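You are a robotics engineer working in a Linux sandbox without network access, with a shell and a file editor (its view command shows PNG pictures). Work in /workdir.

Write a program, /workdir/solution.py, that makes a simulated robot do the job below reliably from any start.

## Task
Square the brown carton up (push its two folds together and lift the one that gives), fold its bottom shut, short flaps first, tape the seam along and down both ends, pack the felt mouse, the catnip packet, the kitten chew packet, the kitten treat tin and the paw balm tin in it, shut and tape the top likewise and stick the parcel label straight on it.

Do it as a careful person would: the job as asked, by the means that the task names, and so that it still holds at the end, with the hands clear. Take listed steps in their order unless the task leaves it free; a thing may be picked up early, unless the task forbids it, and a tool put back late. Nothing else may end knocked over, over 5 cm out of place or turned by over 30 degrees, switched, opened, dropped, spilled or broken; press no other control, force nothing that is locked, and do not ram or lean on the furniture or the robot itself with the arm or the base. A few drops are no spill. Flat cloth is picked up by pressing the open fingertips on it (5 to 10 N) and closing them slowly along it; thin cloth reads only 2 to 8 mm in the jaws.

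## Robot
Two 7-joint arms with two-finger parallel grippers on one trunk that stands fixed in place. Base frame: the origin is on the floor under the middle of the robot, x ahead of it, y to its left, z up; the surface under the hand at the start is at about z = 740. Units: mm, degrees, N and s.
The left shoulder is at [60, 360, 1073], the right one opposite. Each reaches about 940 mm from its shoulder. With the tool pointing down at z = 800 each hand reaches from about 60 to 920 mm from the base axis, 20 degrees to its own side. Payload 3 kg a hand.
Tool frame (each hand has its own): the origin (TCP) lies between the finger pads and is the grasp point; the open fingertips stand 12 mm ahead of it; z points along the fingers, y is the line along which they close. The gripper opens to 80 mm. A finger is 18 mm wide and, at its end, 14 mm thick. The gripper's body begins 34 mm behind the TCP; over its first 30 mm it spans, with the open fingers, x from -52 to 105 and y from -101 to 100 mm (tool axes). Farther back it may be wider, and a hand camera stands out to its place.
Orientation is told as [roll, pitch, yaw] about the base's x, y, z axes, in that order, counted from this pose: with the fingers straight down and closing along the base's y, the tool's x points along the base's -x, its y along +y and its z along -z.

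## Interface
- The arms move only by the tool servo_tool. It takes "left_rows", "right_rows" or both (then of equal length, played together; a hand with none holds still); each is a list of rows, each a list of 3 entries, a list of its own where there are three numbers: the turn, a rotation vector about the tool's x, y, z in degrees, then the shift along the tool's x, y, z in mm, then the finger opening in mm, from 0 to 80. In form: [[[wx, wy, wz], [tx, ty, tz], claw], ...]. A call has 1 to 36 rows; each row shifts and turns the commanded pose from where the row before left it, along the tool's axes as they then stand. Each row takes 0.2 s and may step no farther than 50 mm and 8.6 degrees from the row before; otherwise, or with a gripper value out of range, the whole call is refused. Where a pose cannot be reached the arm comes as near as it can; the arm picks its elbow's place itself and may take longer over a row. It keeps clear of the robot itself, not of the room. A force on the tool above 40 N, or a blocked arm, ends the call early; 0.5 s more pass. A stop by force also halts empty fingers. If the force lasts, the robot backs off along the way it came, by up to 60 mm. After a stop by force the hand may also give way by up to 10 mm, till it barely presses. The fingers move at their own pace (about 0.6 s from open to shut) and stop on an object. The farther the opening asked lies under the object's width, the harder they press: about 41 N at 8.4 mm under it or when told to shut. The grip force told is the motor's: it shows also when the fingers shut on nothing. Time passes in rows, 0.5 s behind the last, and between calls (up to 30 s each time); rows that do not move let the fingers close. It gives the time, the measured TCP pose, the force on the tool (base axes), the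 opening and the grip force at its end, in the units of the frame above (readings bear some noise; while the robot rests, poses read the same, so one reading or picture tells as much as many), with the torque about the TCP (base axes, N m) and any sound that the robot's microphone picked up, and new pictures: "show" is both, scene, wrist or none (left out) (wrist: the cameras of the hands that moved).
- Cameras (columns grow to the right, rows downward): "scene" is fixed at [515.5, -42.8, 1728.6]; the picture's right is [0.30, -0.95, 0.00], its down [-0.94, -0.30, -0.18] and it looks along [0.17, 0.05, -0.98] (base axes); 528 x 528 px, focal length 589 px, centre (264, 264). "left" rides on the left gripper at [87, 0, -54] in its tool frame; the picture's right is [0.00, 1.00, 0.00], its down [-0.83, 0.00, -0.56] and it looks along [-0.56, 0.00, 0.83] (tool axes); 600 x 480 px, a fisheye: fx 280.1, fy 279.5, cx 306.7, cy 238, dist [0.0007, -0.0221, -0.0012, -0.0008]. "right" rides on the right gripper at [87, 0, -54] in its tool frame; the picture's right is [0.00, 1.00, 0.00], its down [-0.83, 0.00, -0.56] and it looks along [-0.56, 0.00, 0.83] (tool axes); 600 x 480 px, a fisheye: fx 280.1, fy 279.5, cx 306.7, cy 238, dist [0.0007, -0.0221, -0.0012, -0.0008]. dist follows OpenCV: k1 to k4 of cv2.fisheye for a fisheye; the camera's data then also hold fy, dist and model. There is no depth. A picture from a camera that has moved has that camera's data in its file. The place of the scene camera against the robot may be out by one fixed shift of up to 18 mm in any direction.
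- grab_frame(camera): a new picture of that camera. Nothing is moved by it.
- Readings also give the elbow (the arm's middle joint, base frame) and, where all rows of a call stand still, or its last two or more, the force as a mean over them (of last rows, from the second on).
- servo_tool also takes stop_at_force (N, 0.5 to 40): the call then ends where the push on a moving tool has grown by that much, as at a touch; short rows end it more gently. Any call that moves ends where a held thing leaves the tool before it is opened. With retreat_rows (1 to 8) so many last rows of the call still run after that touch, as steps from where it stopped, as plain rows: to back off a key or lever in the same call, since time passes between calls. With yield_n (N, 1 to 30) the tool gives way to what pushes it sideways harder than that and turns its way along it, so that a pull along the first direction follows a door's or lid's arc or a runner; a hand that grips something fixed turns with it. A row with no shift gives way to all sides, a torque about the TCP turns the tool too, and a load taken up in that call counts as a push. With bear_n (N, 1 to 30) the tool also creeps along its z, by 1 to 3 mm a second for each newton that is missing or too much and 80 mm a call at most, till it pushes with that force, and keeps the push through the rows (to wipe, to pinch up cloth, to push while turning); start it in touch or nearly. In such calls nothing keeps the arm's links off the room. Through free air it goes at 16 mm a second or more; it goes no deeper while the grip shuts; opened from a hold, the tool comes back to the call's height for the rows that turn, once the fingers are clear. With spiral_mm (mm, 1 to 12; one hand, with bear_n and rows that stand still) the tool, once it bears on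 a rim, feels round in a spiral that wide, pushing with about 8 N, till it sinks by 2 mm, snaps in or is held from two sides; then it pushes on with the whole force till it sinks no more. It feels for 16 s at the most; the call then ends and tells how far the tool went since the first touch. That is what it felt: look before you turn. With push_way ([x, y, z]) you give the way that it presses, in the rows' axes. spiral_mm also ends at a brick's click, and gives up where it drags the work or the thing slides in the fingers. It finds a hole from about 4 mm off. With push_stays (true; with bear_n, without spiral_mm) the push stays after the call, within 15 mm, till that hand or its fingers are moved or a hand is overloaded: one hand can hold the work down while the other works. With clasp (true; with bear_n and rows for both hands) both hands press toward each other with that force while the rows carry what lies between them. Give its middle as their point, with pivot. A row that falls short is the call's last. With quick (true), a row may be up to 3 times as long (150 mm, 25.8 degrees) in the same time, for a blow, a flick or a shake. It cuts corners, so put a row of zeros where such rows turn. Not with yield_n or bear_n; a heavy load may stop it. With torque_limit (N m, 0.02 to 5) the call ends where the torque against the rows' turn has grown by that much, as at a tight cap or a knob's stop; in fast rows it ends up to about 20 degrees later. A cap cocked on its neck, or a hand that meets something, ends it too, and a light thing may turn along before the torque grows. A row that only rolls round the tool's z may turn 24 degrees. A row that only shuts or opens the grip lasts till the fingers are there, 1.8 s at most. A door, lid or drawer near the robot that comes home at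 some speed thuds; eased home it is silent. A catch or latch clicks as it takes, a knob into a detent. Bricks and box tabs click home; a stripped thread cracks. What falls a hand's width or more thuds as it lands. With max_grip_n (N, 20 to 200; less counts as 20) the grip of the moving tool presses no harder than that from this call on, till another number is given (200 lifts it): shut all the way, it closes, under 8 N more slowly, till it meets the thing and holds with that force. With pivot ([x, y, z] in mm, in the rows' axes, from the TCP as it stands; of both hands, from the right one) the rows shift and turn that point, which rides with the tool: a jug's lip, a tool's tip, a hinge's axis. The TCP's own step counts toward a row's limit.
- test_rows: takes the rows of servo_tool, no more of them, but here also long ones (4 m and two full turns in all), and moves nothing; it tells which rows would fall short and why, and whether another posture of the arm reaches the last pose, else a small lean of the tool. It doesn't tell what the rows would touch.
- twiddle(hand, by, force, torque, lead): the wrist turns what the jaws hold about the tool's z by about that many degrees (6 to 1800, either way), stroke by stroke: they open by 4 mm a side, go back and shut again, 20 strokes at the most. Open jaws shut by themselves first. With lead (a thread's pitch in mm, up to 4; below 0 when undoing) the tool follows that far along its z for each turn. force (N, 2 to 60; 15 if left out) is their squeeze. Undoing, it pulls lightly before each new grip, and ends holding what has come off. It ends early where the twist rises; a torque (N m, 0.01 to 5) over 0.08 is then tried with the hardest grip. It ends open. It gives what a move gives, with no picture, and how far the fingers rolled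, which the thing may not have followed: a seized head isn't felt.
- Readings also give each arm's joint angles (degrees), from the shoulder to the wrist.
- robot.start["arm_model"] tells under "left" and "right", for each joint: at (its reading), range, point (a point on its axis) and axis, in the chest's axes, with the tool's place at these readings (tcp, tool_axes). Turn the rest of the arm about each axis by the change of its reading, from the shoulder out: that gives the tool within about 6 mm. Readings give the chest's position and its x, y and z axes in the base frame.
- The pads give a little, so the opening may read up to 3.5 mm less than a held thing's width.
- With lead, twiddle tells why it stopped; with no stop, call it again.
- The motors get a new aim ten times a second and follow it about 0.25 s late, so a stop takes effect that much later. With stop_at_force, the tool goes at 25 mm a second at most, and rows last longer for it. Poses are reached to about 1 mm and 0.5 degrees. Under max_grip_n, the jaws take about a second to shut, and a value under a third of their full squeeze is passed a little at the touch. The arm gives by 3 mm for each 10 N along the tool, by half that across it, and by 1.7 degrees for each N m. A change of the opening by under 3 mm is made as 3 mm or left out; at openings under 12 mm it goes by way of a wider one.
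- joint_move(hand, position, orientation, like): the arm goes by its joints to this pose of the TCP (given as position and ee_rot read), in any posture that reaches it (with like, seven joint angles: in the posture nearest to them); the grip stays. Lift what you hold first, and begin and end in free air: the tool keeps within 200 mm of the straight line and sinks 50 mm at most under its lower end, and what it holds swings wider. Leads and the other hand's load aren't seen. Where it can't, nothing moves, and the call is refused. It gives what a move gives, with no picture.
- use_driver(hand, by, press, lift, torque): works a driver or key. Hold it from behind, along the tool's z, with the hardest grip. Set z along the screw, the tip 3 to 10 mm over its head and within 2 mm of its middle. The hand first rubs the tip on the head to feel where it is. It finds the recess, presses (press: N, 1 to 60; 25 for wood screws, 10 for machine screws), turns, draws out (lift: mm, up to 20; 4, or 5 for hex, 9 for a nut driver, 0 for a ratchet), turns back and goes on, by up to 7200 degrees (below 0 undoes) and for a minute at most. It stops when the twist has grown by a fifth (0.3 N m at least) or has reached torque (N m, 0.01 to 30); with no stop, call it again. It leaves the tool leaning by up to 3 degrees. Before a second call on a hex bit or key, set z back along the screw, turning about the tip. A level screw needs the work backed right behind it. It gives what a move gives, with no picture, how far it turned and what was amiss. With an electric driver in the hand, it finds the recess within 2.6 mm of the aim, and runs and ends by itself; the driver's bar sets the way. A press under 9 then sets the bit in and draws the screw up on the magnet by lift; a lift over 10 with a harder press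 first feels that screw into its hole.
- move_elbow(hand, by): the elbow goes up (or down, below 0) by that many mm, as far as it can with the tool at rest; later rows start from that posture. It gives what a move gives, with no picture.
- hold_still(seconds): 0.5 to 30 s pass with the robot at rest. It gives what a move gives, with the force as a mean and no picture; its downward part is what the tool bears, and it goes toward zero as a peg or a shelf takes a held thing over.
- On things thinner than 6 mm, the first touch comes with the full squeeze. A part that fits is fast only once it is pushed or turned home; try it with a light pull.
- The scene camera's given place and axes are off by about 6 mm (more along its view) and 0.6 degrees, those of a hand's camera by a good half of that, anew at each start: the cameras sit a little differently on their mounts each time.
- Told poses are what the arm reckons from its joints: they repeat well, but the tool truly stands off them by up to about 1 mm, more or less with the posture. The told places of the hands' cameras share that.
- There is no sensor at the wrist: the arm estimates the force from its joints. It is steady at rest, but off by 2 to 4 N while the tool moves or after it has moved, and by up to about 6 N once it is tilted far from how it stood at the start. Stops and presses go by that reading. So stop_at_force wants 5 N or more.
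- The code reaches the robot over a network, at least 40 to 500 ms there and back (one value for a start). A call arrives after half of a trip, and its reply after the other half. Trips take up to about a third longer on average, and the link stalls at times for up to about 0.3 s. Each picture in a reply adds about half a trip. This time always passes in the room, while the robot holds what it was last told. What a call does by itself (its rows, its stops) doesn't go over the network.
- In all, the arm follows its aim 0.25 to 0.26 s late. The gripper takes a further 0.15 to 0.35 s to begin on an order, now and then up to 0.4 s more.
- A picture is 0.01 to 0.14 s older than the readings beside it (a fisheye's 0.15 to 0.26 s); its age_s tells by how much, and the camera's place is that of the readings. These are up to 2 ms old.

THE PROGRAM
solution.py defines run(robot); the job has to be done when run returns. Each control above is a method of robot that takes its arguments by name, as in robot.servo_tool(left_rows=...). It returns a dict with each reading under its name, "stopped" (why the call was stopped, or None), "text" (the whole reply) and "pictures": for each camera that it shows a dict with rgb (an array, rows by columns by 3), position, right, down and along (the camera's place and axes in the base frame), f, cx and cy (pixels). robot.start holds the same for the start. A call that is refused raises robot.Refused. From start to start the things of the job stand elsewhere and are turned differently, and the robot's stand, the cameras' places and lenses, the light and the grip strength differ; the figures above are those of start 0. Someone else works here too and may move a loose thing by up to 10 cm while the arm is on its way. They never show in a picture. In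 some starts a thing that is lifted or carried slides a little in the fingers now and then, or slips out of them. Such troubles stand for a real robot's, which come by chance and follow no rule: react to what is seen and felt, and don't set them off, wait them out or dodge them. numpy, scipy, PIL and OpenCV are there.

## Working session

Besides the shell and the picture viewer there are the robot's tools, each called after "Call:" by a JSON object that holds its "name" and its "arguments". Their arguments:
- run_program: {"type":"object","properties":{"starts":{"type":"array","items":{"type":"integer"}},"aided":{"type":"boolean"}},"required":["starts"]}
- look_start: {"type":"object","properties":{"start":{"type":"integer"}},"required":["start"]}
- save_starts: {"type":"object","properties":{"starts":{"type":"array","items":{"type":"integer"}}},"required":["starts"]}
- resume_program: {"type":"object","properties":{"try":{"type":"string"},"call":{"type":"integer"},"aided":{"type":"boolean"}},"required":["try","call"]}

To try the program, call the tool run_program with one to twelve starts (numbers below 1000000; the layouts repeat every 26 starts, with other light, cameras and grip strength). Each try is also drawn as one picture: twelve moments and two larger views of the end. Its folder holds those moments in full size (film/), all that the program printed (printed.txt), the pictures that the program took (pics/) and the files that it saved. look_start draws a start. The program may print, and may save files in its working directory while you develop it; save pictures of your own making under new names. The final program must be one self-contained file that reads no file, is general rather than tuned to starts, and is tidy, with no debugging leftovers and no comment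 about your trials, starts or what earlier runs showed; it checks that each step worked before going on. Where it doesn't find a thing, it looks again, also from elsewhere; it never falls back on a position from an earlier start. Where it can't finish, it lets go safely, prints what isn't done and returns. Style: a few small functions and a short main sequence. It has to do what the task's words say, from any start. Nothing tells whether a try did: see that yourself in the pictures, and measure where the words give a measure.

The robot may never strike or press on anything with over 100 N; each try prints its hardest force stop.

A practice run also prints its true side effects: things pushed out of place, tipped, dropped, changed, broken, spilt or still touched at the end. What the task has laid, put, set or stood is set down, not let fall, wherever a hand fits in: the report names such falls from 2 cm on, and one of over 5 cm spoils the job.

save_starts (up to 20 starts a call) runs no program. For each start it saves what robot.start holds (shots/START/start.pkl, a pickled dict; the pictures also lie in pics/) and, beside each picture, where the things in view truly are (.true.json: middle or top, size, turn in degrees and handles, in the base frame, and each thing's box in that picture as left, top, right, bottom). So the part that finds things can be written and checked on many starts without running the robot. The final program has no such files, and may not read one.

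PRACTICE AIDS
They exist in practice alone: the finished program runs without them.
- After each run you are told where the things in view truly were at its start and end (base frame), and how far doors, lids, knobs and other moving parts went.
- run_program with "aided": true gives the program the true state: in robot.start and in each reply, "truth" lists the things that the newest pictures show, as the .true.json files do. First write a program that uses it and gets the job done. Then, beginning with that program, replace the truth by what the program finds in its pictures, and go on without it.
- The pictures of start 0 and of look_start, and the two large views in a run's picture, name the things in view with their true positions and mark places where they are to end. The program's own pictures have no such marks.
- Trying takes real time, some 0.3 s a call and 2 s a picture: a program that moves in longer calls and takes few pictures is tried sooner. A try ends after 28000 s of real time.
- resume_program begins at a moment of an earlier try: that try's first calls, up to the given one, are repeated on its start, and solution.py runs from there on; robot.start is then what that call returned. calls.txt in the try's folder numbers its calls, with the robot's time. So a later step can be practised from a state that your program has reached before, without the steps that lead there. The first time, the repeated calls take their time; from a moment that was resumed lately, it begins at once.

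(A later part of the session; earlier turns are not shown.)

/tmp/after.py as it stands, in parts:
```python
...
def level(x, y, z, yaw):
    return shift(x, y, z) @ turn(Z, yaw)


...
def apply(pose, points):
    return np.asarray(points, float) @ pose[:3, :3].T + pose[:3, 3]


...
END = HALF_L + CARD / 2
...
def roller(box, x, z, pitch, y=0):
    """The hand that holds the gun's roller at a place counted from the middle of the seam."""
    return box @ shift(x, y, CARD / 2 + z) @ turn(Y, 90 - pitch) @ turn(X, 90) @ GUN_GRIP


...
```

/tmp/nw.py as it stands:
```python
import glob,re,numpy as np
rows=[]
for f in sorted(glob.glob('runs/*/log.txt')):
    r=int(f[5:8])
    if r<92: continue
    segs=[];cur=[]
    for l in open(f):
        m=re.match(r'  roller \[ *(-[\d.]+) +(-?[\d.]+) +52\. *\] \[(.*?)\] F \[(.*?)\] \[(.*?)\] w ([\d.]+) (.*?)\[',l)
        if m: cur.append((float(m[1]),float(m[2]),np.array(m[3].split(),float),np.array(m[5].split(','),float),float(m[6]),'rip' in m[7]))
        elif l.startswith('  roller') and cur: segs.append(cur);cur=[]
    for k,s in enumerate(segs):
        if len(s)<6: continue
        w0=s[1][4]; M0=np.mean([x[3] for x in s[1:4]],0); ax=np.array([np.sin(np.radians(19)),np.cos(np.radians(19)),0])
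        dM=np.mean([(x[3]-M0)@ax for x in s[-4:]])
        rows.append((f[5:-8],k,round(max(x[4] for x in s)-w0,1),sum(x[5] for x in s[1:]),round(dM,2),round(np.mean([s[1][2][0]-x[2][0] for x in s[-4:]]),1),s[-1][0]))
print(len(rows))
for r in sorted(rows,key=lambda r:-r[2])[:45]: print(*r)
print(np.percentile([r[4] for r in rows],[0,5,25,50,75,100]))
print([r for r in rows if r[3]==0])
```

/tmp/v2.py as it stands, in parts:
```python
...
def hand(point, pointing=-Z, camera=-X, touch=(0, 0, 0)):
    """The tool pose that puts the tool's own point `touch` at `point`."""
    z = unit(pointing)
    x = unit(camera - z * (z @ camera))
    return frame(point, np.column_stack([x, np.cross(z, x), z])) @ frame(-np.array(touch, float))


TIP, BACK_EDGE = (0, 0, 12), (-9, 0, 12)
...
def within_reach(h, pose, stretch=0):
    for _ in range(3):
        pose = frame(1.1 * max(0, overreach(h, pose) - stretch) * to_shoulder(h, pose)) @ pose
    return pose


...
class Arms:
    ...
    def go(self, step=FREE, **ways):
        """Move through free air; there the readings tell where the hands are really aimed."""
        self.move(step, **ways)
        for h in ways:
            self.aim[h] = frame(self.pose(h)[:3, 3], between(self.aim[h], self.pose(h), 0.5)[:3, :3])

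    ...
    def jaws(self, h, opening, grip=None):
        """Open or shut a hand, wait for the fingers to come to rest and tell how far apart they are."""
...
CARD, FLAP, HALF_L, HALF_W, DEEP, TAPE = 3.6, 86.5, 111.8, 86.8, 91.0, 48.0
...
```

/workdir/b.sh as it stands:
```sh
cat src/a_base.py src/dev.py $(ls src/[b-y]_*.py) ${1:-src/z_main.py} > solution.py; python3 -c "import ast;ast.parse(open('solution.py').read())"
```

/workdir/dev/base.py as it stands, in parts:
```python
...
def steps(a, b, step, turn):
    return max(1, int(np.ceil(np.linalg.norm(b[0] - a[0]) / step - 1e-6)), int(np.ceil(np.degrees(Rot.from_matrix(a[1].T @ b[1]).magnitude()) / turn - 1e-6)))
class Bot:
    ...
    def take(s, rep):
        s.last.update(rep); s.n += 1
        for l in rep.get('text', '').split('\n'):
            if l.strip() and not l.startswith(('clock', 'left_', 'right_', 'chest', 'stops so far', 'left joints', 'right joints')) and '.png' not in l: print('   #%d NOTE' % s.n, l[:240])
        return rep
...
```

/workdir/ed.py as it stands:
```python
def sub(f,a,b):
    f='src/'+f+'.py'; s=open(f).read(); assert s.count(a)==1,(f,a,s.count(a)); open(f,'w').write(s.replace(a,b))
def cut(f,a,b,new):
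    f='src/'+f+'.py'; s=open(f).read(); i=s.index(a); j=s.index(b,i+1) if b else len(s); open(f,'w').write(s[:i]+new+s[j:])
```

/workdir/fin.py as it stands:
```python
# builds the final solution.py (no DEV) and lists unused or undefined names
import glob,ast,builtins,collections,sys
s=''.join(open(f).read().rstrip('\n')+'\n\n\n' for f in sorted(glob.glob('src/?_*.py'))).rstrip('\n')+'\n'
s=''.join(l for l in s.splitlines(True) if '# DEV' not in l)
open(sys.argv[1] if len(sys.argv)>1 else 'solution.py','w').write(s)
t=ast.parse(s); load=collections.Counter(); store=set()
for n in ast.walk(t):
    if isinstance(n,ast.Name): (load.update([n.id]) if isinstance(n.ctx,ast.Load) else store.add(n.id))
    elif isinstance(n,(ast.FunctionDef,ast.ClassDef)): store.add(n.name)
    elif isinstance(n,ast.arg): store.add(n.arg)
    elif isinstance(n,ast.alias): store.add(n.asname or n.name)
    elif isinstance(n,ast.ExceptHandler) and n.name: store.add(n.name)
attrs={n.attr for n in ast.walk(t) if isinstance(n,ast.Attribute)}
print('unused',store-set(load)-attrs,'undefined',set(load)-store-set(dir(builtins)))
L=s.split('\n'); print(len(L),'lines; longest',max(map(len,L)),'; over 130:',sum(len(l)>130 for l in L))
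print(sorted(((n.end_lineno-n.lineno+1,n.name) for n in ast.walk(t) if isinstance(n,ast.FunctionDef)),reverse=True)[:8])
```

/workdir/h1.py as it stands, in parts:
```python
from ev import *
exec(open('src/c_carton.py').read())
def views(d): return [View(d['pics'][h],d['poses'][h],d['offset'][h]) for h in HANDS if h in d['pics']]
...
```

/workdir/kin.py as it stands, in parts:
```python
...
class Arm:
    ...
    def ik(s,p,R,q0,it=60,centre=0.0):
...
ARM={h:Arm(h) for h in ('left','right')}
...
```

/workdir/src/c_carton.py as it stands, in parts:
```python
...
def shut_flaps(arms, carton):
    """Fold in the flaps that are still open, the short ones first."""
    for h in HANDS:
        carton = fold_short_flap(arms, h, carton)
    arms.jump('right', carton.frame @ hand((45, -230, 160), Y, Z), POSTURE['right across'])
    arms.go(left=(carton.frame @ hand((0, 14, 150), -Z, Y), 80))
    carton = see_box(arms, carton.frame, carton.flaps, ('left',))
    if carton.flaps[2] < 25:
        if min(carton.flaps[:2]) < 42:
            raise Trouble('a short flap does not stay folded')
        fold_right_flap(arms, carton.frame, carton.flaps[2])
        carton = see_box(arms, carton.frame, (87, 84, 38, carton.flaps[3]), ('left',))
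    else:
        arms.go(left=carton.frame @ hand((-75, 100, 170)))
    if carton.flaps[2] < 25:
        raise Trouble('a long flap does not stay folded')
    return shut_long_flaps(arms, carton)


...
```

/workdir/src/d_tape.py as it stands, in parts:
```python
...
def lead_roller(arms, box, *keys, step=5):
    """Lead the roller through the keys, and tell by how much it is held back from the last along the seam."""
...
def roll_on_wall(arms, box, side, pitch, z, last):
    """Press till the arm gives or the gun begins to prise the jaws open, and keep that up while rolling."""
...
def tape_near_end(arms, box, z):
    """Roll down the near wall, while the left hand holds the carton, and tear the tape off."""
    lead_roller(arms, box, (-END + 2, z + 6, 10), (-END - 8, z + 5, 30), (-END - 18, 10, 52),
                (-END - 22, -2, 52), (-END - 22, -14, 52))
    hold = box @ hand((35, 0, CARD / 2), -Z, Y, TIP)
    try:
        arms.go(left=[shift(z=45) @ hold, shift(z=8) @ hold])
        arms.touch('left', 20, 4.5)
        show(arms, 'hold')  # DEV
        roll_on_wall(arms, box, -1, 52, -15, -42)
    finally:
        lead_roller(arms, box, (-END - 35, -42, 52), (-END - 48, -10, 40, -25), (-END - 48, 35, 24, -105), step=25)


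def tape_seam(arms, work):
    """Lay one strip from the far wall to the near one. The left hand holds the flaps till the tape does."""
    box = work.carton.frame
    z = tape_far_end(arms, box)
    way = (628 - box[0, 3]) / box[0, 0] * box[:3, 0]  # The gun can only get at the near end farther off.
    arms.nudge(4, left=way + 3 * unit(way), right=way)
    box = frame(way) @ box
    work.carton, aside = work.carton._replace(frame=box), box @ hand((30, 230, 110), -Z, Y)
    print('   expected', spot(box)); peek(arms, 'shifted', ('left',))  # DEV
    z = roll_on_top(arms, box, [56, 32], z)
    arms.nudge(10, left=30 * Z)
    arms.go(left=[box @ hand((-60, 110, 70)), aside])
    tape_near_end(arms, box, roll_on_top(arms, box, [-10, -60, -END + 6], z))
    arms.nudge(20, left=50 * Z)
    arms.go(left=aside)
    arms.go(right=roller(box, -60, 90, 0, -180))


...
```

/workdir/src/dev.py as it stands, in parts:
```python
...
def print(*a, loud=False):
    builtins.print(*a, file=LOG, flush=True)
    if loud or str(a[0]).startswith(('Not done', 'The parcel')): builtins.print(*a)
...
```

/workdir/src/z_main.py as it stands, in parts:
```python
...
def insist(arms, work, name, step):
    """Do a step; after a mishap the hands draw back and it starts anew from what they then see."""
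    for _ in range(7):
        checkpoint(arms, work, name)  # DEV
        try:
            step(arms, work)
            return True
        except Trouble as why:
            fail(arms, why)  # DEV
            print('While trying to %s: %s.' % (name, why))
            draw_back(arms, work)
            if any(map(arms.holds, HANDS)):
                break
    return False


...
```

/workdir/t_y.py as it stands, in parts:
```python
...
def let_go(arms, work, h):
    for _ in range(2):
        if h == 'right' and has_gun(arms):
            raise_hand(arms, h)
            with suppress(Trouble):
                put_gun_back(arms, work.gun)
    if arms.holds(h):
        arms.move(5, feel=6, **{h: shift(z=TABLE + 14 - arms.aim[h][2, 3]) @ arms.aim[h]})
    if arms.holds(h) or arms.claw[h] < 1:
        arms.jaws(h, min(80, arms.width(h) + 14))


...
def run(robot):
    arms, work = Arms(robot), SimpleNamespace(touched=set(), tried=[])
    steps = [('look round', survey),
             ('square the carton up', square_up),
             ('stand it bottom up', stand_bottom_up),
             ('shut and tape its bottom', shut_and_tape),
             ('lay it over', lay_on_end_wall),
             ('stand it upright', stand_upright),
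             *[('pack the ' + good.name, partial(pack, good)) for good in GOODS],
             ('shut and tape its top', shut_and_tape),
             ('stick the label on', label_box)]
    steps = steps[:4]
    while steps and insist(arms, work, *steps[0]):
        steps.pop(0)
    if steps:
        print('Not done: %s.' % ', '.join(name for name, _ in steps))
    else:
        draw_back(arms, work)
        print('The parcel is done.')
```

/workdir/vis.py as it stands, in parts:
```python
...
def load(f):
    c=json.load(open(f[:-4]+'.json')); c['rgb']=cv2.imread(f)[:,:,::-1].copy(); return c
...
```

```bash
cd /workdir
python3 fin.py /tmp/after.py >/dev/null; cat > k60.py <<'E'
exec(open('/tmp/after.py').read())
from kin import ARM
A=ARM['right']
np.set_printoptions(precision=0,suppress=True,linewidth=200)
for rim,q0 in ((916.5,[-8,-33,52,164,155,56,-13]),(832.5,[-12,-10,50,164,153,66,-36])):
  for bx,by in ((628,-132),(645,-138),(660,-144),(660,-130),(675,-149)):
    box=level(bx,by,rim,-20); out=[]
    for pitch in (52,62,70,76):
        res=[]
        for key in ((-END-22,-14),(-END-10,-42)):
            P=roller(box,*key,pitch); q,e=A.ik(P[:3,3],P[:3,:3],q0)
            res.append(q)
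        out.append('%d: q4 %d/%d q5 %d/%d'%(pitch,res[0][3],res[1][3],res[0][4],res[1][4]))
    print(rim,bx,by,' | '.join(out), apply(roller(box,-END-22,-14,70),(0,0,-207)))
E
python3 k60.py; cat src/f_label.py; python3 - <<'E'
import glob,json
for s in range(26):
    T={}
    for f in glob.glob('/workdir/shots/%d/pics/*.true.json'%s):
        d=json.load(open(f)); d=d if isinstance(d,list) else d.get('things',d)
        for e in d: T[e['name']]=e
    print(s,[(k,[round(v) for v in T[k]['centre'][:2]],round(T[k]['yaw'])) for k in T if 'gun' in k or 'leaf' in k or 'sheet' in k],end='; ')
E
```

```text
916.5 628 -132 52: q4 165/164 q5 152/152 | 62: q4 167/166 q5 162/162 | 70: q4 168/167 q5 164/164 | 76: q4 169/168 q5 164/164 [ 243. -198. 1014.]
916.5 645 -138 52: q4 163/162 q5 149/149 | 62: q4 166/165 q5 159/158 | 70: q4 167/166 q5 164/163 | 76: q4 168/166 q5 164/164 [ 260. -204. 1014.]
916.5 660 -144 52: q4 162/161 q5 147/146 | 62: q4 165/163 q5 156/154 | 70: q4 166/165 q5 162/159 | 76: q4 167/165 q5 164/160 [ 275. -210. 1014.]
916.5 660 -130 52: q4 160/159 q5 148/148 | 62: q4 163/162 q5 157/156 | 70: q4 164/163 q5 164/161 | 76: q4 165/163 q5 164/161 [ 275. -196. 1014.]
916.5 675 -149 52: q4 160/159 q5 144/144 | 62: q4 163/162 q5 153/151 | 70: q4 165/163 q5 159/156 | 76: q4 166/163 q5 162/156 [ 290. -215. 1014.]
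832.5 628 -132 52: q4 164/161 q5 155/151 | 62: q4 165/163 q5 160/154 | 70: q4 166/162 q5 161/154 | 76: q4 165/162 q5 159/152 [ 243. -198.  930.]
832.5 645 -138 52: q4 162/159 q5 151/148 | 62: q4 164/161 q5 156/151 | 70: q4 164/161 q5 157/151 | 76: q4 164/160 q5 156/150 [ 260. -204.  930.]
832.5 660 -144 52: q4 160/158 q5 148/145 | 62: q4 162/159 q5 153/148 | 70: q4 163/159 q5 154/148 | 76: q4 162/159 q5 153/147 [ 275. -210.  930.]
832.5 660 -130 52: q4 159/156 q5 150/147 | 62: q4 161/158 q5 155/150 | 70: q4 161/158 q5 156/150 | 76: q4 161/157 q5 155/149 [ 275. -196.  930.]
832.5 675 -149 52: q4 158/156 q5 146/143 | 62: q4 160/157 q5 150/146 | 70: q4 161/158 q5 151/146 | 76: q4 161/157 q5 150/145 [ 290. -215.  930.]
# The label. Its frame lies in its middle, x toward the end that is not overhanging.
LABEL_HALF, LABEL_ROW = 57.0, -43.0
SLOPE = X * cos(50) - Z * sin(50)
OVER_FEEDER = hand((600, 290, 1000))
LABEL_FACE = grid(range(-15, 51, 5), range(-30, 31, 10), (0,))


def feeder_model(x, y, yaw):
    label = level(x, y, 825, yaw)
    return solid((label, (LABEL_HALF, 38, 0.01)), (label @ shift(32, 0, -39), (53, 60, 36)))


def see_label(arms):
    def finder(views):
        found = locate(views, feeder_model, [(600, 290, 0)], (20, 20, 5), 0.35)
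        label = None if found is None else level(*found[:2], 825, found[2])
        return label if label is not None and views[0].pale(apply(label, LABEL_FACE)) else None

    return find(arms, 'label', finder, ('left',))


def take_label(arms, label):
    """Pinch the end that overhangs the feeder and peel the label off."""
    pinch = label @ hand((9 - LABEL_HALF, 0, 10), SLOPE, Y)
    arms.jump('left', shift(-30, 0, 120) @ pinch, POSTURE['left label'])
    if arms.last['left_elbow'][2] < 1310:  # A low elbow would stand out beside the table.
        arms.call('move_elbow', hand='left', by=1340 - arms.last['left_elbow'][2])
    show(arms, 'elbow %s' % arms.last['left_elbow'], ('left',), q=True)  # DEV
    arms.go(left=(along(label, -40, 0, 20) @ pinch, 40))
    arms.go(step=8, left=along(label, -40) @ pinch)
    if arms.move(5, feel=8, left=pinch):
        raise Trouble('the hand met something on its way to the label')
    shut = [(shift(z=3) @ pinch, 0)] * 3
    peel = [along(label, x, 0, z) @ pinch for x, z in ((8, 22), (15, 40), (45, 95))]
    for way in ([(pinch, 12)] * 3 + shut, shut, shut, *peel):
        with suppress(Trouble):  # The jaws shut only as the label bends into them, which the robot may take for a loss.
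            arms.move(6, grip=200, left=way)
    show(arms, 'peeled %s' % arms.last['left_elbow'], ('left',), q=True)  # DEV
    arms.go(left=shift(z=150) @ pinch)
    if look(arms, 'left').pale(apply(label, LABEL_FACE)):
        raise Trouble('the label has not come off its feeder')


def stick_label(arms, box):
    """Lay the hanging label on the front flap, hold it there while the fingers come off the glue, and press it on."""
    def held(angle, chord=99, rise=0):
        end = (LABEL_HALF + 5 - chord * cos(angle), LABEL_ROW + 1, CARD / 2 + rise + chord * sin(angle))
        return box @ hand(end, SLOPE, Y, TIP)

    def presser(x, z, lean=0):
        return box @ hand((x, LABEL_ROW, CARD / 2 + z), -Z * cos(lean) - X * sin(lean), X, (9, 0, 12))

    arms.go(left=[held(61, 102, 70), held(61, 102, 15)])
    arms.move(3, left=held(61, 102, -2))
    arms.move(5, left=[held(angle) for angle in (55, 48, 40, 32, 25, 18, 12)])
    arms.travel('right', box @ hand((130, -130, 130), -Z, X), 44)
    arms.go(right=[presser(90, 60, 25), presser(50, 8, 25)])
    arms.touch('right', 20, 2)
    depth = (arms.aim['right'] - presser(50, 0, 25))[2, 3] - 1
    show(arms, 'held %.1f' % depth, q=True)  # DEV
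    arms.jaws('left', 14)
    arms.move(3, left=along(box, -30) @ arms.aim['left'])
    arms.go(left=[along(box, -30, y, z) @ arms.aim['left'] for y, z in ((0, 60), (330, 150))])
    arms.nudge(right=15 * Z)
    arms.move(6, right=[presser(x, z) for x in np.linspace(58, -40, 7) for z in (8, 8, 3, depth, depth, depth, 8, 8)])
    show(arms, 'dabbed', q=True)  # DEV
    arms.go(right=box @ hand((60, -43, 130), -Z, X))


def check_label(arms, box):
    def model(x, y, yaw):
        return solid((level(x, y, box[2, 3] + CARD, yaw), (LABEL_HALF, 38, 0.01)))

    def finder(views):
        return locate(views, model, [spot(box @ shift(y=LABEL_ROW))], (10, 10, 4), 0.35)

    label = find(arms, 'label on the carton', finder, ('right',))
    x, y, yaw = spot(inverse(see_parcel(arms, box, ('right',))) @ level(*label[:2], 0, label[2]))
    print('   label at', x, y, yaw)  # DEV
    if abs(yaw) > 6 or np.hypot(x / 2, y - LABEL_ROW) > 10:
        raise Trouble('the label sits askew on the carton')


def label_box(arms, work):
    arms.travel('right', hand((680, -400, 1000), -Z, -Y), 80)
    arms.travel('left', OVER_FEEDER, 80)
    take_label(arms, see_label(arms))
    arms.travel('right', work.carton.frame @ hand((110, -20, 110), -Z, X))
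    box = unless_moved(work.carton.frame, see_parcel(arms, work.carton.frame, ('right',)))
    arms.travel('right', hand((680, -400, 1000), -Z, -Y))
    stick_label(arms, box)
    peek(arms, 'labelled', ('right',))  # DEV
    check_label(arms, box)


0 [('blue tape gun', [740, -451], 16)]; 1 [('blue tape gun', [687, -361], 4)]; 2 []; 3 []; 4 []; 5 []; 6 [('blue tape gun', [653, -383], 3), ('tape gun board', [657, -382], -89)]; 7 []; 8 []; 9 []; 10 []; 11 []; 12 []; 13 []; 14 []; 15 []; 16 []; 17 []; 18 []; 19 []; 20 []; 21 []; 22 []; 23 []; 24 []; 25 []; 
```

```bash
cd /workdir && cat > /tmp/sh.py <<'E'
import glob,re,numpy as np
np.set_printoptions(precision=1,suppress=True,linewidth=200)
R={0:[],1:[]}
for f in sorted(glob.glob('runs/*/log.txt')):
    r=int(f[5:8])
    if r<int(__import__('sys').argv[1]): continue
    top=0;g=None
    for l in open(f):
        l=l.replace('np.float64','')
        if l.startswith('STEP'): top=int('its top' in l)
        if l.startswith('   goal'): g=np.array(eval(l[8:]))
        if l.startswith('   expected'): e=np.array(eval(l[12:]))
        m=re.match(r'peek shifted \[(.*?)\].* l F\[(.*?)\]',l)
        if m: R[top].append([*(np.array(m[1].split(),float)[:3]-e),*np.array(m[2].split(),float),g[0],*e[1:]])
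for k in R:
    print(k,len(R[k])); print(np.percentile(R[k],[0,5,50,95,100],axis=0))
E
python3 /tmp/sh.py 99
```

```text
0 64
[[ -53.1   -3.4   -1.2   -7.5   -1.9   -1.2  575.4 -140.3  -21.9]
 [  -1.    -2.8   -1.    -6.6   -0.4    6.4  581.  -138.3  -21. ]
 [   1.    -1.2   -0.2   -4.     1.4    8.9  581.  -132.9  -19.1]
 [   3.1    0.8    0.7   -1.7    2.9   11.9  581.  -129.2  -18.3]
 [   3.5   21.6    1.     1.5    4.5   12.6  581.  -127.1  -18.1]]
1 57
[[ -40.    -4.1   -1.    -8.3   -1.7    0.9  547.2 -135.9  -20.7]
 [  -2.7   -3.    -0.8   -7.    -0.6    7.7  578.2 -134.3  -20.2]
 [  -1.    -0.8   -0.1   -5.1    1.6    9.6  581.  -132.4  -19.6]
 [   1.     0.7    0.6   -2.6    3.5   12.2  581.  -130.7  -18.9]
 [   2.5   12.5    0.9    0.7    4.4   13.3  581.  -129.1  -18.9]]
```

```bash
cd /workdir && cat > e1.py <<'E'
from ed import *
sub('d_tape','''    """Roll down the near wall, while the left hand holds the carton, and tear the tape off."""
    lead_roller(arms, box, (-END + 2, z + 6, 10), (-END - 8, z + 5, 30), (-END - 18, 10, 52),
                (-END - 22, -2, 52), (-END - 22, -14, 52))
    hold = box @ hand((35, 0, CARD / 2), -Z, Y, TIP)''','''    """Roll down the near wall, while the left hand holds the carton, and tear the tape off.

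    The gun lies as flat as the arm allows, so that the push on the roller has little leverage on the jaws."""
    lead_roller(arms, box, (-END + 2, z + 6, 10), (-END - 8, z + 5, 30), (-END - 18, 10, 52),
                (-END - 22, -2, 58), (-END - 22, -14, 68))
    hold = box @ hand((-8, 0, CARD / 2), -Z, Y, TIP)''')
sub('d_tape','roll_on_wall(arms, box, -1, 52, -15, -42)','roll_on_wall(arms, box, -1, 68, -15, -42)')
sub('d_tape','(-END - 35, -42, 52), (-END - 48','(-END - 35, -42, 61), (-END - 48')
sub('d_tape',"way = (628 - box[0, 3]) / box[0, 0] * box[:3, 0]  # The gun","way = (676 - box[0, 3]) * (X - Y / 4)  # The gun")
sub('c_carton',"    arms.go(left=(carton.frame @ hand((0, 14, 150), -Z, Y), 80))","    arms.go(left=(within_reach('left', carton.frame @ hand((0, 14, 150), -Z, Y)), 80))")
E
python3 e1.py; python3 - <<'E'
s=open('/workdir/src/z_main.py').read()
s=s.replace('range(7)','range(2)').replace("    while steps and insist","    steps = steps[:4] + [('draw back', draw_back)] + steps[3:6]\n    while steps and insist")
open('/workdir/t_y.py','w').write(s)
E
sh b.sh t_y.py; sed -i 's/+52\\\./+(?:52|68)\\./' /tmp/nw.py; grep -n "52|68" /tmp/nw.py | cut -c1-80
```

```text
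8:        m=re.match(r'  roller \[ *(-[\d.]+) +(-?[\d.]+) +(?:52|68)\. *\] \[(.*
```

Call:
{"name": "run_program", "arguments": {"starts": [1018,1020], "aided": true}}

```text
start 1018: the program ran to its end; ended at 507 s after 219 calls; force stops 0; side effects: none; picture: runs/131_start1018/film.png
truly, at the start (base frame, mm): brown carton middle [627.0, -23.0, 742.0], turned -56.0 degrees; felt mouse middle [661.0, 173.0, 762.0], turned 0.0 degrees; brown carton inside top [594.0, -45.0, 828.0], turned -56.0 degrees; catnip packet middle [836.0, 313.0, 766.0], turned -88.0 degrees; kitten chew packet middle [752.0, 315.0, 767.0], turned -93.0 degrees; kitten treat tin middle [836.0, 193.0, 771.0], turned -90.0 degrees; paw balm tin middle [756.0, 215.0, 764.0], turned -90.0 degrees; parcel label middle [583.0, 297.0, 825.0], turned -90.0 degrees; brown carton back bottom flap middle [647.0, -214.0, 752.0], turned to 0.0 degrees (shut 90.0, open 0.0); brown carton front bottom flap middle [553.0, -73.0, 742.0], turned to 0.0 degrees (shut 90.0, open 0.0); brown carton left bottom flap middle [542.0, -50.0, 749.0], turned to 0.0 degrees (shut 90.0, open 0.0); brown carton back wall middle [721.0, -165.0, 752.0], turned to 178.0 degrees (shut 90.0, open 0.0); brown carton right bottom flap middle [665.0, -233.0, 745.0], turned to -0.0 degrees (shut 90.0, open 0.0); brown carton left wall middle [613.0, -2.0, 749.0], turned to 2.0 degrees (shut 90.0, open 0.0); label feeder middle [609.0, 297.0, 787.0], turned -90.0 degrees; brown carton back top flap middle [795.0, -115.0, 752.0], turned to 0.0 degrees (shut 90.0, open 0.0)
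truly, at the end (base frame, mm): brown carton middle [644.0, -223.0, 871.0], turned -19.0 degrees; felt mouse middle [661.0, 173.0, 762.0], turned 0.0 degrees; brown carton inside top [673.0, -141.0, 911.0], turned -19.0 degrees; catnip packet middle [836.0, 313.0, 766.0], turned -88.0 degrees; kitten chew packet middle [752.0, 315.0, 767.0], turned -93.0 degrees; kitten treat tin middle [836.0, 193.0, 771.0], turned -90.0 degrees; paw balm tin middle [756.0, 215.0, 764.0], turned -90.0 degrees; parcel label middle [583.0, 297.0, 825.0], turned -90.0 degrees; brown carton front bottom flap middle [658.0, -182.0, 917.0], turned to 90.2 degrees (shut 90.0, open 0.0); brown carton right bottom flap middle [741.0, -163.0, 913.0], turned to 90.0 degrees (shut 90.0, open 0.0); brown carton left bottom flap middle [611.0, -121.0, 913.0], turned to 90.0 degrees (shut 90.0, open 0.0); label feeder middle [609.0, 297.0, 787.0], turned -90.0 degrees; blue tape gun middle [668.0, -446.0, 779.0], turned 8.0 degrees; brown carton back bottom flap middle [694.0, -102.0, 917.0], turned to 90.2 degrees (shut 90.0, open 0.0); brown carton right wall middle [782.0, -179.0, 871.0], turned to 87.7 degrees (shut 90.0, open 0.0); brown carton front top flap middle [644.0, -222.0, 783.0], turned to 0.8 degrees (shut 90.0, open 0.0)
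truly, parts that move: brown carton back bottom flap turns from 90 (shut) to 0 (open) degrees: 0 at the start, -35 to 90.3 on the way, 90.2 at the end; brown carton front bottom flap turns from 90 (shut) to 0 (open) degrees: 0 at the start, -1.5 to 90.3 on the way, 90.2 at the end; brown carton left bottom flap turns from 90 (shut) to 0 (open) degrees: 0 at the start, 0 to 91.2 on the way, 90 at the end; brown carton back wall turns from 90 (shut) to 0 (open) degrees: 178 at the start, 45 to 178 on the way, 92.3 at the end; brown carton right bottom flap turns from 90 (shut) to 0 (open) degrees: -0 at the start, -0 to 91.1 on the way, 90 at the end; brown carton left wall turns from 90 (shut) to 0 (open) degrees: 2 at the start, 2 to 135 on the way, 87.7 at the end; brown carton back top flap turns from 90 (shut) to 0 (open) degrees: 0 at the start, 0 to 1.6 on the way, 1.1 at the end; brown carton left top flap turns from 90 (shut) to 0 (open) degrees: 0 at the start, 0 to 0 on the way, 0 at the end
FAILED #182 t=424 the long flaps are not held shut | shut_long_flaps:894 < shut_flaps:914 < shut_and_tape:1214
FAILED #210 t=490 the long flaps are not held shut | shut_long_flaps:894 < shut_flaps:914 < shut_and_tape:1214
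Not done: shut and tape its bottom, lay it over, stand it upright.

start 1020: the program ran to its end; ended at 438 s after 220 calls; force stops 0; side effects: gift gun on the floor; picture: runs/131_start1020/film.png
truly, at the start (base frame, mm): brown carton middle [720.0, 2.0, 742.0], turned -105.0 degrees; felt mouse middle [661.0, 173.0, 762.0], turned 0.0 degrees; brown carton inside top [681.0, 12.0, 828.0], turned -105.0 degrees; catnip packet middle [836.0, 313.0, 766.0], turned -88.0 degrees; kitten chew packet middle [752.0, 315.0, 767.0], turned -93.0 degrees; kitten treat tin middle [836.0, 193.0, 771.0], turned -90.0 degrees; paw balm tin middle [756.0, 215.0, 764.0], turned -90.0 degrees; parcel label middle [583.0, 297.0, 825.0], turned -90.0 degrees; label feeder middle [609.0, 297.0, 787.0], turned -90.0 degrees; brown carton back bottom flap middle [589.0, -139.0, 752.0], turned to 0.0 degrees (shut 90.0, open 0.0); brown carton right bottom flap middle [587.0, -164.0, 745.0], turned to -0.0 degrees (shut 90.0, open 0.0); goods board middle [700.0, 255.0, 745.0], turned -90.0 degrees; brown carton back wall middle [675.0, -162.0, 752.0], turned to 178.0 degrees (shut 90.0, open 0.0); brown carton front bottom flap middle [634.0, 25.0, 742.0], turned to 0.0 degrees (shut 90.0, open 0.0); brown carton right wall middle [668.0, -186.0, 745.0], turned to 2.0 degrees (shut 90.0, open 0.0); brown carton left bottom flap middle [644.0, 49.0, 749.0], turned to 0.0 degrees (shut 90.0, open 0.0)
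truly, at the end (base frame, mm): brown carton middle [547.0, -196.0, 871.0], turned -21.0 degrees; felt mouse middle [661.0, 173.0, 762.0], turned 0.0 degrees; brown carton inside top [579.0, -115.0, 911.0], turned -21.0 degrees; catnip packet middle [836.0, 313.0, 766.0], turned -88.0 degrees; kitten chew packet middle [752.0, 315.0, 767.0], turned -93.0 degrees; kitten treat tin middle [836.0, 193.0, 771.0], turned -90.0 degrees; paw balm tin middle [756.0, 215.0, 764.0], turned -90.0 degrees; parcel label middle [583.0, 297.0, 825.0], turned -90.0 degrees; brown carton front bottom flap middle [563.0, -156.0, 917.0], turned to 90.2 degrees (shut 90.0, open 0.0); brown carton right bottom flap middle [646.0, -139.0, 913.0], turned to 89.9 degrees (shut 90.0, open 0.0); label feeder middle [609.0, 297.0, 787.0], turned -90.0 degrees; brown carton right wall middle [686.0, -156.0, 871.0], turned to 87.9 degrees (shut 90.0, open 0.0); brown carton left bottom flap middle [517.0, -93.0, 913.0], turned to 89.9 degrees (shut 90.0, open 0.0); brown carton back bottom flap middle [600.0, -76.0, 917.0], turned to 90.2 degrees (shut 90.0, open 0.0); tape gun board middle [657.0, -382.0, 745.0], turned -89.0 degrees; brown carton front top flap middle [548.0, -195.0, 783.0], turned to 1.2 degrees (shut 90.0, open 0.0)
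truly, parts that move: brown carton back bottom flap turns from 90 (shut) to 0 (open) degrees: 0 at the start, -34.9 to 90.3 on the way, 90.2 at the end; brown carton right bottom flap turns from 90 (shut) to 0 (open) degrees: -0 at the start, -0 to 91.8 on the way, 89.9 at the end; brown carton back wall turns from 90 (shut) to 0 (open) degrees: 178 at the start, 45 to 178 on the way, 92.1 at the end; brown carton front bottom flap turns from 90 (shut) to 0 (open) degrees: 0 at the start, -1.5 to 90.3 on the way, 90.2 at the end; brown carton right wall turns from 90 (shut) to 0 (open) degrees: 2 at the start, 2 to 135 on the way, 87.9 at the end; brown carton left bottom flap turns from 90 (shut) to 0 (open) degrees: 0 at the start, 0 to 91.9 on the way, 89.9 at the end; brown carton right top flap turns from 90 (shut) to 0 (open) degrees: -0 at the start, -0 to -0 on the way, 0 at the end; brown carton back top flap turns from 90 (shut) to 0 (open) degrees: 0 at the start, 0 to 2.4 on the way, 0.8 at the end
FAILED #157 t=316 a pose was out of reach | move:189 < lead_roller:1100 < tape_near_end:1171 < tape_seam:1186 < shut_and_tape:1219
FAILED #210 t=428 the tape gun cannot be found | find:482 < see_gun:983 < seek_gun:989 < gun_in_reach:1017 < bring_gun:1134 < shut_and_tape:1218
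Not done: shut and tape its bottom, draw back, shut and tape its bottom, lay it over, stand it upright.
```

```bash
cd /workdir && for s in 1018 1020; do echo == $s; cat runs/131_start$s/log.txt | sed 's/np.float64//g' | awk '/expected/{p=1} p' | cut -c1-200 | head -48; done
```

```text
== 1018
   expected ((676.0), (-142.30983855734934), (-18.991521523986297))
peek shifted [ 676.1 -142.3  -19.     2.7] (array([-231. ,  385.1,   -9.3]), (19.0), 0) l F[-2.9  0.4 11. ] w49.6 r F[-2.7  0.7 -2. ] w22.1
SEE 19 #120 t=272 shifted None q0.00 err  
  roller [56.  11.5  0. ] [ 2.  -1.5  3.7] F [-1.2  0.3  4.3] [0.02, 0.26, 0.02] w 22.1  rip [-17  25  25  98  83  57  62]
  roller [32. 11.  0.] [ 2.2 -2.   4. ] F [0.9 1.  5.7] [-0.11, 0.08, 0.15] w 22.1  rip [-18  21  26 103  85  57  60]
  roller [-10.  11.   0.] [ 2.2 -2.2  4.2] F [-0.1  0.4  5.5] [-0.08, 0.2, 0.09] w 22.1  rip [-18  15  27 112  90  57  57]
  roller [-60.  11.   0.] [ 2.1 -2.5  4.2] F [-3.   1.   7.5] [-0.17, 0.03, -0.13] w 22.1  rip [-18   7  28 121  95  58  54]
  roller [-107.6   11.2    0. ] [ 2.4 -2.6  3.9] F [-1.  -0.3  8.1] [-0.27, 0.14, 0.05] w 22.1  rip [-17   0  29 129 100  59  53]
  roller [-135.6  -14.    68. ] [ 2.  -0.8  1.1] F [-2.1  1.2 -0.6] [-0.32, 0.54, 0.15] w 22.1  [-13 -21  51 164 154  66 -41]
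hold #132 t=307 l[ 668.9 -139.8  931.7] F[ 1.5 -2.1  6.8] w49 r[ 401.4  -40.2 1007.4] F[-1.3  1.1 -1.9] w22
  roller [-131.6  -15.    68. ] [-0.3 -0.6 -0.2] F [-1.2 -1.1 -0.3] [-0.34, 0.48, 0.3] w 22.1  [-13 -19  52 164 155  65 -43]
  roller [-131.6  -15.    68. ] [-0.2 -0.7 -0.1] F [-1.3 -1.  -0.3] [-0.33, 0.47, 0.3] w 22.1  [-13 -19  52 164 155  66 -43]
  roller [-129.1  -15.5   68. ] [ 0.2 -1.  -0. ] F [-3.4 -1.  -1.8] [-0.34, 0.43, 0.04] w 22.1  [-14 -19  52 164 154  66 -43]
  roller [-126.6  -16.    68. ] [-2.2 -0.9 -0.8] F [-8.4  1.8 -1.4] [-0.16, 0.66, -0.15] w 22.1  rip [-14 -19  52 164 154  66 -43]
  roller [-124.7  -16.5   68. ] [-3.  -0.7 -1.2] F [-5.9  1.8 -0.5] [-0.18, 0.74, 0.13] w 22.1  [-14 -18  52 163 154  66 -43]
  roller [-123.5  -17.    68. ] [-3.4 -0.  -0.7] F [-7.3  2.7 -0.5] [-0.11, 0.68, 0.08] w 22.1  [-14 -18  52 163 154  66 -43]
  roller [-122.8  -24.    68. ] [-2.4 -0.6 -0.9] F [-8.3  3.2 -0.2] [-0.11, 0.55, -0.07] w 22.4  [-15 -16  52 163 153  66 -45]
  roller [-121.   -24.5   68. ] [-2.6 -0.8 -1.7] F [-7.2  3.8 -0.7] [-0.08, 0.72, 0.02] w 22.7  [-15 -15  52 163 153  66 -46]
  roller [-120.   -31.5   68. ] [-2.5 -0.4 -0.9] F [-6.2  1.7 -0.6] [-0.16, 0.67, 0.24] w 22.7  rip [-16 -13  52 163 153  67 -47]
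  roller [-119.   -38.5   68. ] [-2.9 -0.7 -0.7] F [-10.5   3.8  -0.1] [-0.13, 0.55, -0.21] w 23.0  [-17 -11  52 162 152  67 -49]
  roller [-118.  -42.   68.] [-2.6 -0.3 -1.3] F [-8.   1.7 -0.9] [-0.14, 0.59, -0.04] w 23.0  [-18  -9  52 162 152  67 -50]
   #144 NOTE the left forearm leant on something, up to 7 N
   #144 NOTE heard: snap
  roller [-161.6   35.    24.  -105. ] [ 1.3 -0.1 -1.2] F [-2.9 -1.1 -3.8] [0.22, 0.07, 0.01] w 22.1  snap [-13 -38  20 161 106  68  32]
gun away #147 t=329 r[ 592.4 -292.9 1194.9] F[-3.4 -1.  -2.5] w22 q[-22  -9   9 129  83  80  60]
gun over #148 t=334 r[ 621.2 -468.4 1050.5] F[-0.2  1.  -2.3] w22 q[-20   0   8 125   5  44 -23]
SEE 20 #156 t=354 carton [ 677.9 -143.1  -18.7   -0.4] q0.21 err [ 1.4 -1.   0.3 -2.7] bb90 fb90 lb90 lt0 rb90 rt0 
    tape [0.6 0.6 0.6 0.5 0.5 0.5]
    tape [0.5 0.5 0.5]
    tape [0.5 0.5 0.5 0.5 0.5 0.6]
    tape [0.5 0.4 0.5]
STEP #158 t=354 draw back
   #160 NOTE left hand out of reach, approached as far as the arm can: row 4 (row 4: the arm would meet the other arm; short by 7.0 mm and 0.0 degrees)
STEP #163 t=370 shut and tape its bottom
SEE 21 #165 t=374 carton [ 675.7 -144.   -19.     2.    86.8   88.6   82.2   88.5] q0.16 err [-0.8 -1.9 -0.  -0.3] bb90 fb90 lb90 lt0 rb90 rt0 
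SEE 22 #168 t=382 carton [ 676.5 -141.   -19.     1.3   81.8   89.4   80.9   80. ] q0.21 err [ 0.1  1.1 -0.  -1. ] bb90 bt1 fb90 ft0 lb90 lt0 rb90 
   wide search (array([ 674.7, -145. ,  -18.9,    1.7,   82.1,   88.4,   71. ,   80.3]), (0.11655138570629196)) (array([ 646.8, -203.3,  -19.1,    2.9,   83.6,   89.2,   76.4,   69.8]), (0.14339936776
SEE 23 #172 t=391 carton [ 646.8 -203.3  -19.1    2.9   83.6   89.2   76.4   69.8] q0.14 err [-29.6 -61.2  -0.1   0.6] bb90 bt1 fb90 ft0 lb90 lt0 rb90 
   wide search (array([ 659.8, -207.1,  -19.5,    1.1,   88.2,   90.2,   91.5,   38.5]), (0.10461514227762829)) (array([ 677.3, -143.3,  -19. ,    2. ,   85.1,   91.1,   84. ,   44.2]), (0.16658925152
SEE 24 #175 t=402 carton [ 677.3 -143.3  -19.     2.    85.1   91.1   84.    44.2] q0.17 err [ 0.9 -1.2  0.  -0.3] bb90 fb90 ft0 lb90 rb90 
shut #178 t=418 l[ 598.9 -117.8  931.5] F[-4.6  2.2 10.9] w50 r[ 721.6 -262.7  929.8] F[-2.9  0.1  1.9] w0
SEE 25 #182 t=424 carton [ 677.9 -142.3  -19.5    2.7   87.2   91.    53.9   89.1] q0.16 err [ 1.4  0.8 -0.5  0.4] bb90 fb90 lb90 lt0 rb90 
FAILED #182 t=424 the long flaps are not held shut | shut_long_flaps:894 < shut_flaps:914 < shut_and_tape:1214
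end #182 t=424 l[ 598.8 -118.4  931.5] F[-3.1  0.8 10.3] w50 q[ 30  40  14  83 -11  59  28] r[ 827.6 -227.4 1036.9] F[-2.5 -0.7  0.6] w0 q[ 9 52  1 43 -1 84 29]
SEE 26 #185 t=424 failed None q0.00 err  
While trying to shut and tape its bottom: the long flaps are not held shut.
   #188 NOTE right hand out of reach, approached as far as the arm can: row 3 (row 3: the arm is stretched; short by 17.0 mm and 0.0 degrees)
STEP #191 t=442 shut and tape its bottom
== 1020
   expected ((676.0), (-138.2041289670321), (-19.089254215842296))
peek shifted [ 676.4 -137.7  -19.     1.6] (array([-229.9,  380.6,   -9.3]), (19.0), 0) l F[-6.   1.7  8.4] w49.5 r F[-0.4  1.9 -4.7] w22.0
SEE 20 #131 t=270 shifted None q0.00 err  
  roller [56.   9.1  0. ] [ 1.8 -1.3  4.3] F [1.4 1.4 2.4] [0.11, -0.04, 0.21] w 22.0  [-17  25  26  98  83  56  62]
  roller [32.   8.7  0. ] [ 2.  -1.8  4.7] F [1.1 1.3 5.4] [0.15, -0.1, 0.21] w 22.0  rip [-17  21  26 103  86  56  60]
  roller [-10.    8.9   0. ] [ 2.  -1.6  4.4] F [ 1.3 -0.3  6. ] [0.2, 0.03, 0.25] w 22.0  rip [-18  15  28 112  90  56  57]
  roller [-60.   9.   0.] [ 2.1 -1.1  4.2] F [0.9 0.7 4.3] [0.13, -0.2, 0.22] w 22.0  rip, rip [-18   7  29 120  95  57  54]
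  roller [-107.6    8.8    0. ] [ 2.4 -1.9  5. ] F [1.5 0.5 5.5] [0.26, 0.03, 0.14] w 22.0  rip [-17   0  30 128 100  58  52]
  roller [-135.6  -14.    68. ] [ 2.3 -0.5  1.2] F [-0.7  0.7 -3.7] [0.26, 0.07, 0.12] w 22.0  [-12 -20  52 164 155  64 -42]
hold #143 t=303 l[ 668.  -136.1  930.7] F[-1.7  1.2  6.5] w50 r[ 402.4  -34.6 1007.8] F[-0.7  1.2 -4.2] w22
  roller [-131.6  -15.    68. ] [0.1 0.8 1.3] F [-0.4  0.3 -3.7] [0.27, 0.04, 0.24] w 22.0  [-13 -19  52 163 155  65 -43]
  roller [-131.6  -15.    68. ] [0.  0.7 0.8] F [ 0.2  0.9 -3.5] [0.23, 0.1, 0.24] w 22.0  [-13 -19  52 163 155  65 -43]
  roller [-129.1  -15.5   68. ] [0.4 1.1 0.5] F [ 0.   1.1 -3.6] [0.22, 0.02, 0.18] w 22.0  [-13 -18  52 163 154  65 -44]
  roller [-126.6  -16.    68. ] [-0.3  0.4  0.5] F [-0.1  1.7 -4.6] [0.31, -0.06, 0.2] w 22.0  [-14 -18  52 163 154  65 -44]
  roller [-124.1  -16.5   68. ] [-1.6  0.8 -0.4] F [-4.2  2.9 -2. ] [0.24, 0.24, 0.06] w 22.0  rip [-14 -17  52 163 154  65 -44]
  roller [-122.  -17.   68.] [-2.8  0.5 -0.3] F [-5.1  3.1 -1.8] [0.25, 0.28, 0.07] w 22.0  [-14 -17  52 163 153  65 -44]
  roller [-121.  -24.   68.] [-2.1  0.9 -0.2] F [-3.5  3.2 -3.6] [0.39, 0.28, 0.19] w 22.2  rip [-15 -15  52 162 153  66 -46]
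  roller [-119.4  -24.5   68. ] [-2.9  1.  -0.1] F [-5.2  3.6 -2.5] [0.42, 0.27, 0.24] w 22.2  [-15 -14  52 162 153  66 -46]
  roller [-118.6  -31.5   68. ] [-2.6  0.5 -0.7] F [-4.3  3.1 -2.7] [0.26, 0.25, 0.11] w 22.4  [-16 -12  52 162 153  66 -48]
  roller [-117.5  -32.    68. ] [-2.6  0.7 -1.2] F [-5.3  4.  -3.5] [0.37, 0.22, 0.1] w 22.5  [-16 -12  52 162 152  66 -48]
  roller [-116.4  -32.5   68. ] [-2.2  0.4 -1.6] F [-4.8  3.4 -3. ] [0.35, 0.25, 0.23] w 22.8  rip [-17 -11  52 162 152  66 -48]
  roller [-115.4  -39.5   68. ] [-2.6  0.5 -1.4] F [-4.5  3.1 -2.2] [0.24, 0.22, 0.16] w 22.8  [-18  -9  52 161 152  67 -50]
  roller [-114.4  -42.    68. ] [-2.6  0.7 -0.7] F [-5.7  3.8 -1.6] [0.21, 0.2, 0.14] w 22.9  [-18  -8  52 161 152  67 -51]
   #157 NOTE right hand out of reach, approached as far as the arm can: row 6 (row 6: the arm would meet the other arm; short by 8.0 mm and 2.0 degrees)
FAILED #157 t=316 a pose was out of reach | move:189 < lead_roller:1100 < tape_near_end:1171 < tape_seam:1186 < shut_and_tape:1219
end #157 t=316 l[ 668.6 -136.2  930.9] F[0.9 0.9 5.4] w49 q[ 32  56  13  53 -12  72 -66] r[ 426.2  -66.7 1065.5] F[ 0.1  1.7 -4.5] w22 q[ -8 -29  39 162 136  59   0]
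SEE 21 #160 t=316 failed None q0.00 err  
While trying to shut and tape its bottom: a pose was out of reach.
   #162 tight right [ 76 -93 -54 173 101 -18 -18] draw_back
   #162 NOTE heard: snap
   #163 tight right [ 90 -79 -68 128 162 -33 -64] draw_back
   #163 NOTE right hand out of reach, approached as far as the arm can: row 11 (row 11: joint 5, 6 at its end (1 is at the shoulder); short by 9.0 mm and 2.0 degrees)
gun away #166 t=331 r[ 476.6 -268.  1162.9] F[ 0.   1.7 -4.5] w22 q[ 90 -79 -68 128 162 -33 -63]
   #167 NOTE right hand out of reach, approached as far as the arm can: row 1 (row 1: joint 5, 6 at its end (1 is at the shoulder); short by 13.0 mm and 8.0 degrees)
   #168 NOTE right hand out of reach, approached as far as the arm can: row 2 (row 2: joint 5, 6 at its end (1 is at the shoulder); short by 20.0 mm and 1.0 degrees)
gun away #169 t=334 r[ 476.6 -265.5 1180.1] F[ 0.5  1.2 -4.5] w22 q[ 90 -78 -66 127 163 -33 -62]
   #170 NOTE right hand out of reach, approached as far as the arm can: row 1 (row 1: joint 5, 6 at its end (1 is at the shoulder); short by 14.0 mm and 8.0 degrees)
   #171 NOTE right hand out of reach, approached as far as the arm can: row 2 (row 2: joint 5, 6 at its end (1 is at the shoulder); short by 14.0 mm and 0.0 degrees)
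   #173 tight right [ 88 -97 -95 135 141 -26 -76] let_go
   #176 tight right [ 82 -84 -79 134 163 -33 -78] raise_hand
   #176 NOTE heard: thud
STEP #177 t=357 shut and tape its bottom
SEE 22 #179 t=361 carton [ 679.3 -137.6  -17.5    2.6   87.4   89.4   80.5   84.7] q0.16 err [0.3 1.  0.5 0.3] bb90 bt0 fb90 ft0 lb90 lt0 rb90 
SEE 23 #182 t=368 carton [ 677.5 -137.9  -18.5    1.3   86.7   89.3   80.8   80.8] q0.21 err [-1.5  0.7 -0.5 -0.9] bb90 bt0 fb90 ft0 lb90 lt0 rb90 
   wide search (array([ 673.7, -152.1,  -17.8,    1.5,   88.8,   89.3,   85.1,   78.4]), (0.1295874605439398)) (array([ 688.2, -112.2,  -18.2,    1.4,   87.5,   89.8,   83.8,   80.3]), (0.166485761198
SEE 24 #186 t=376 carton [ 688.2 -112.2  -18.2    1.4   87.5   89.8   83.8   80.3] q0.17 err [ 9.2 26.3 -0.2 -0.9] bb90 bt0 fb90 ft0 lb90 lt0 rb90 
   wide search (array([ 679.1, -137.9,  -17.8,    1.8,   83. ,   89.1,   88.1,   77.9]), (0.11089738352409167)) (array([ 678.5, -137.7,  -17.9,    1.9,   85.7,   89.3,   88.3,   78.2]), (0.11201259182
SEE 25 #189 t=386 carton [ 679.1 -137.9  -17.8    1.8   83.    89.1   88.1   77.9] q0.11 err [ 0.1  0.6  0.2 -0.5] bb90 bt0 fb90 ft0 lb90 rb90 
```

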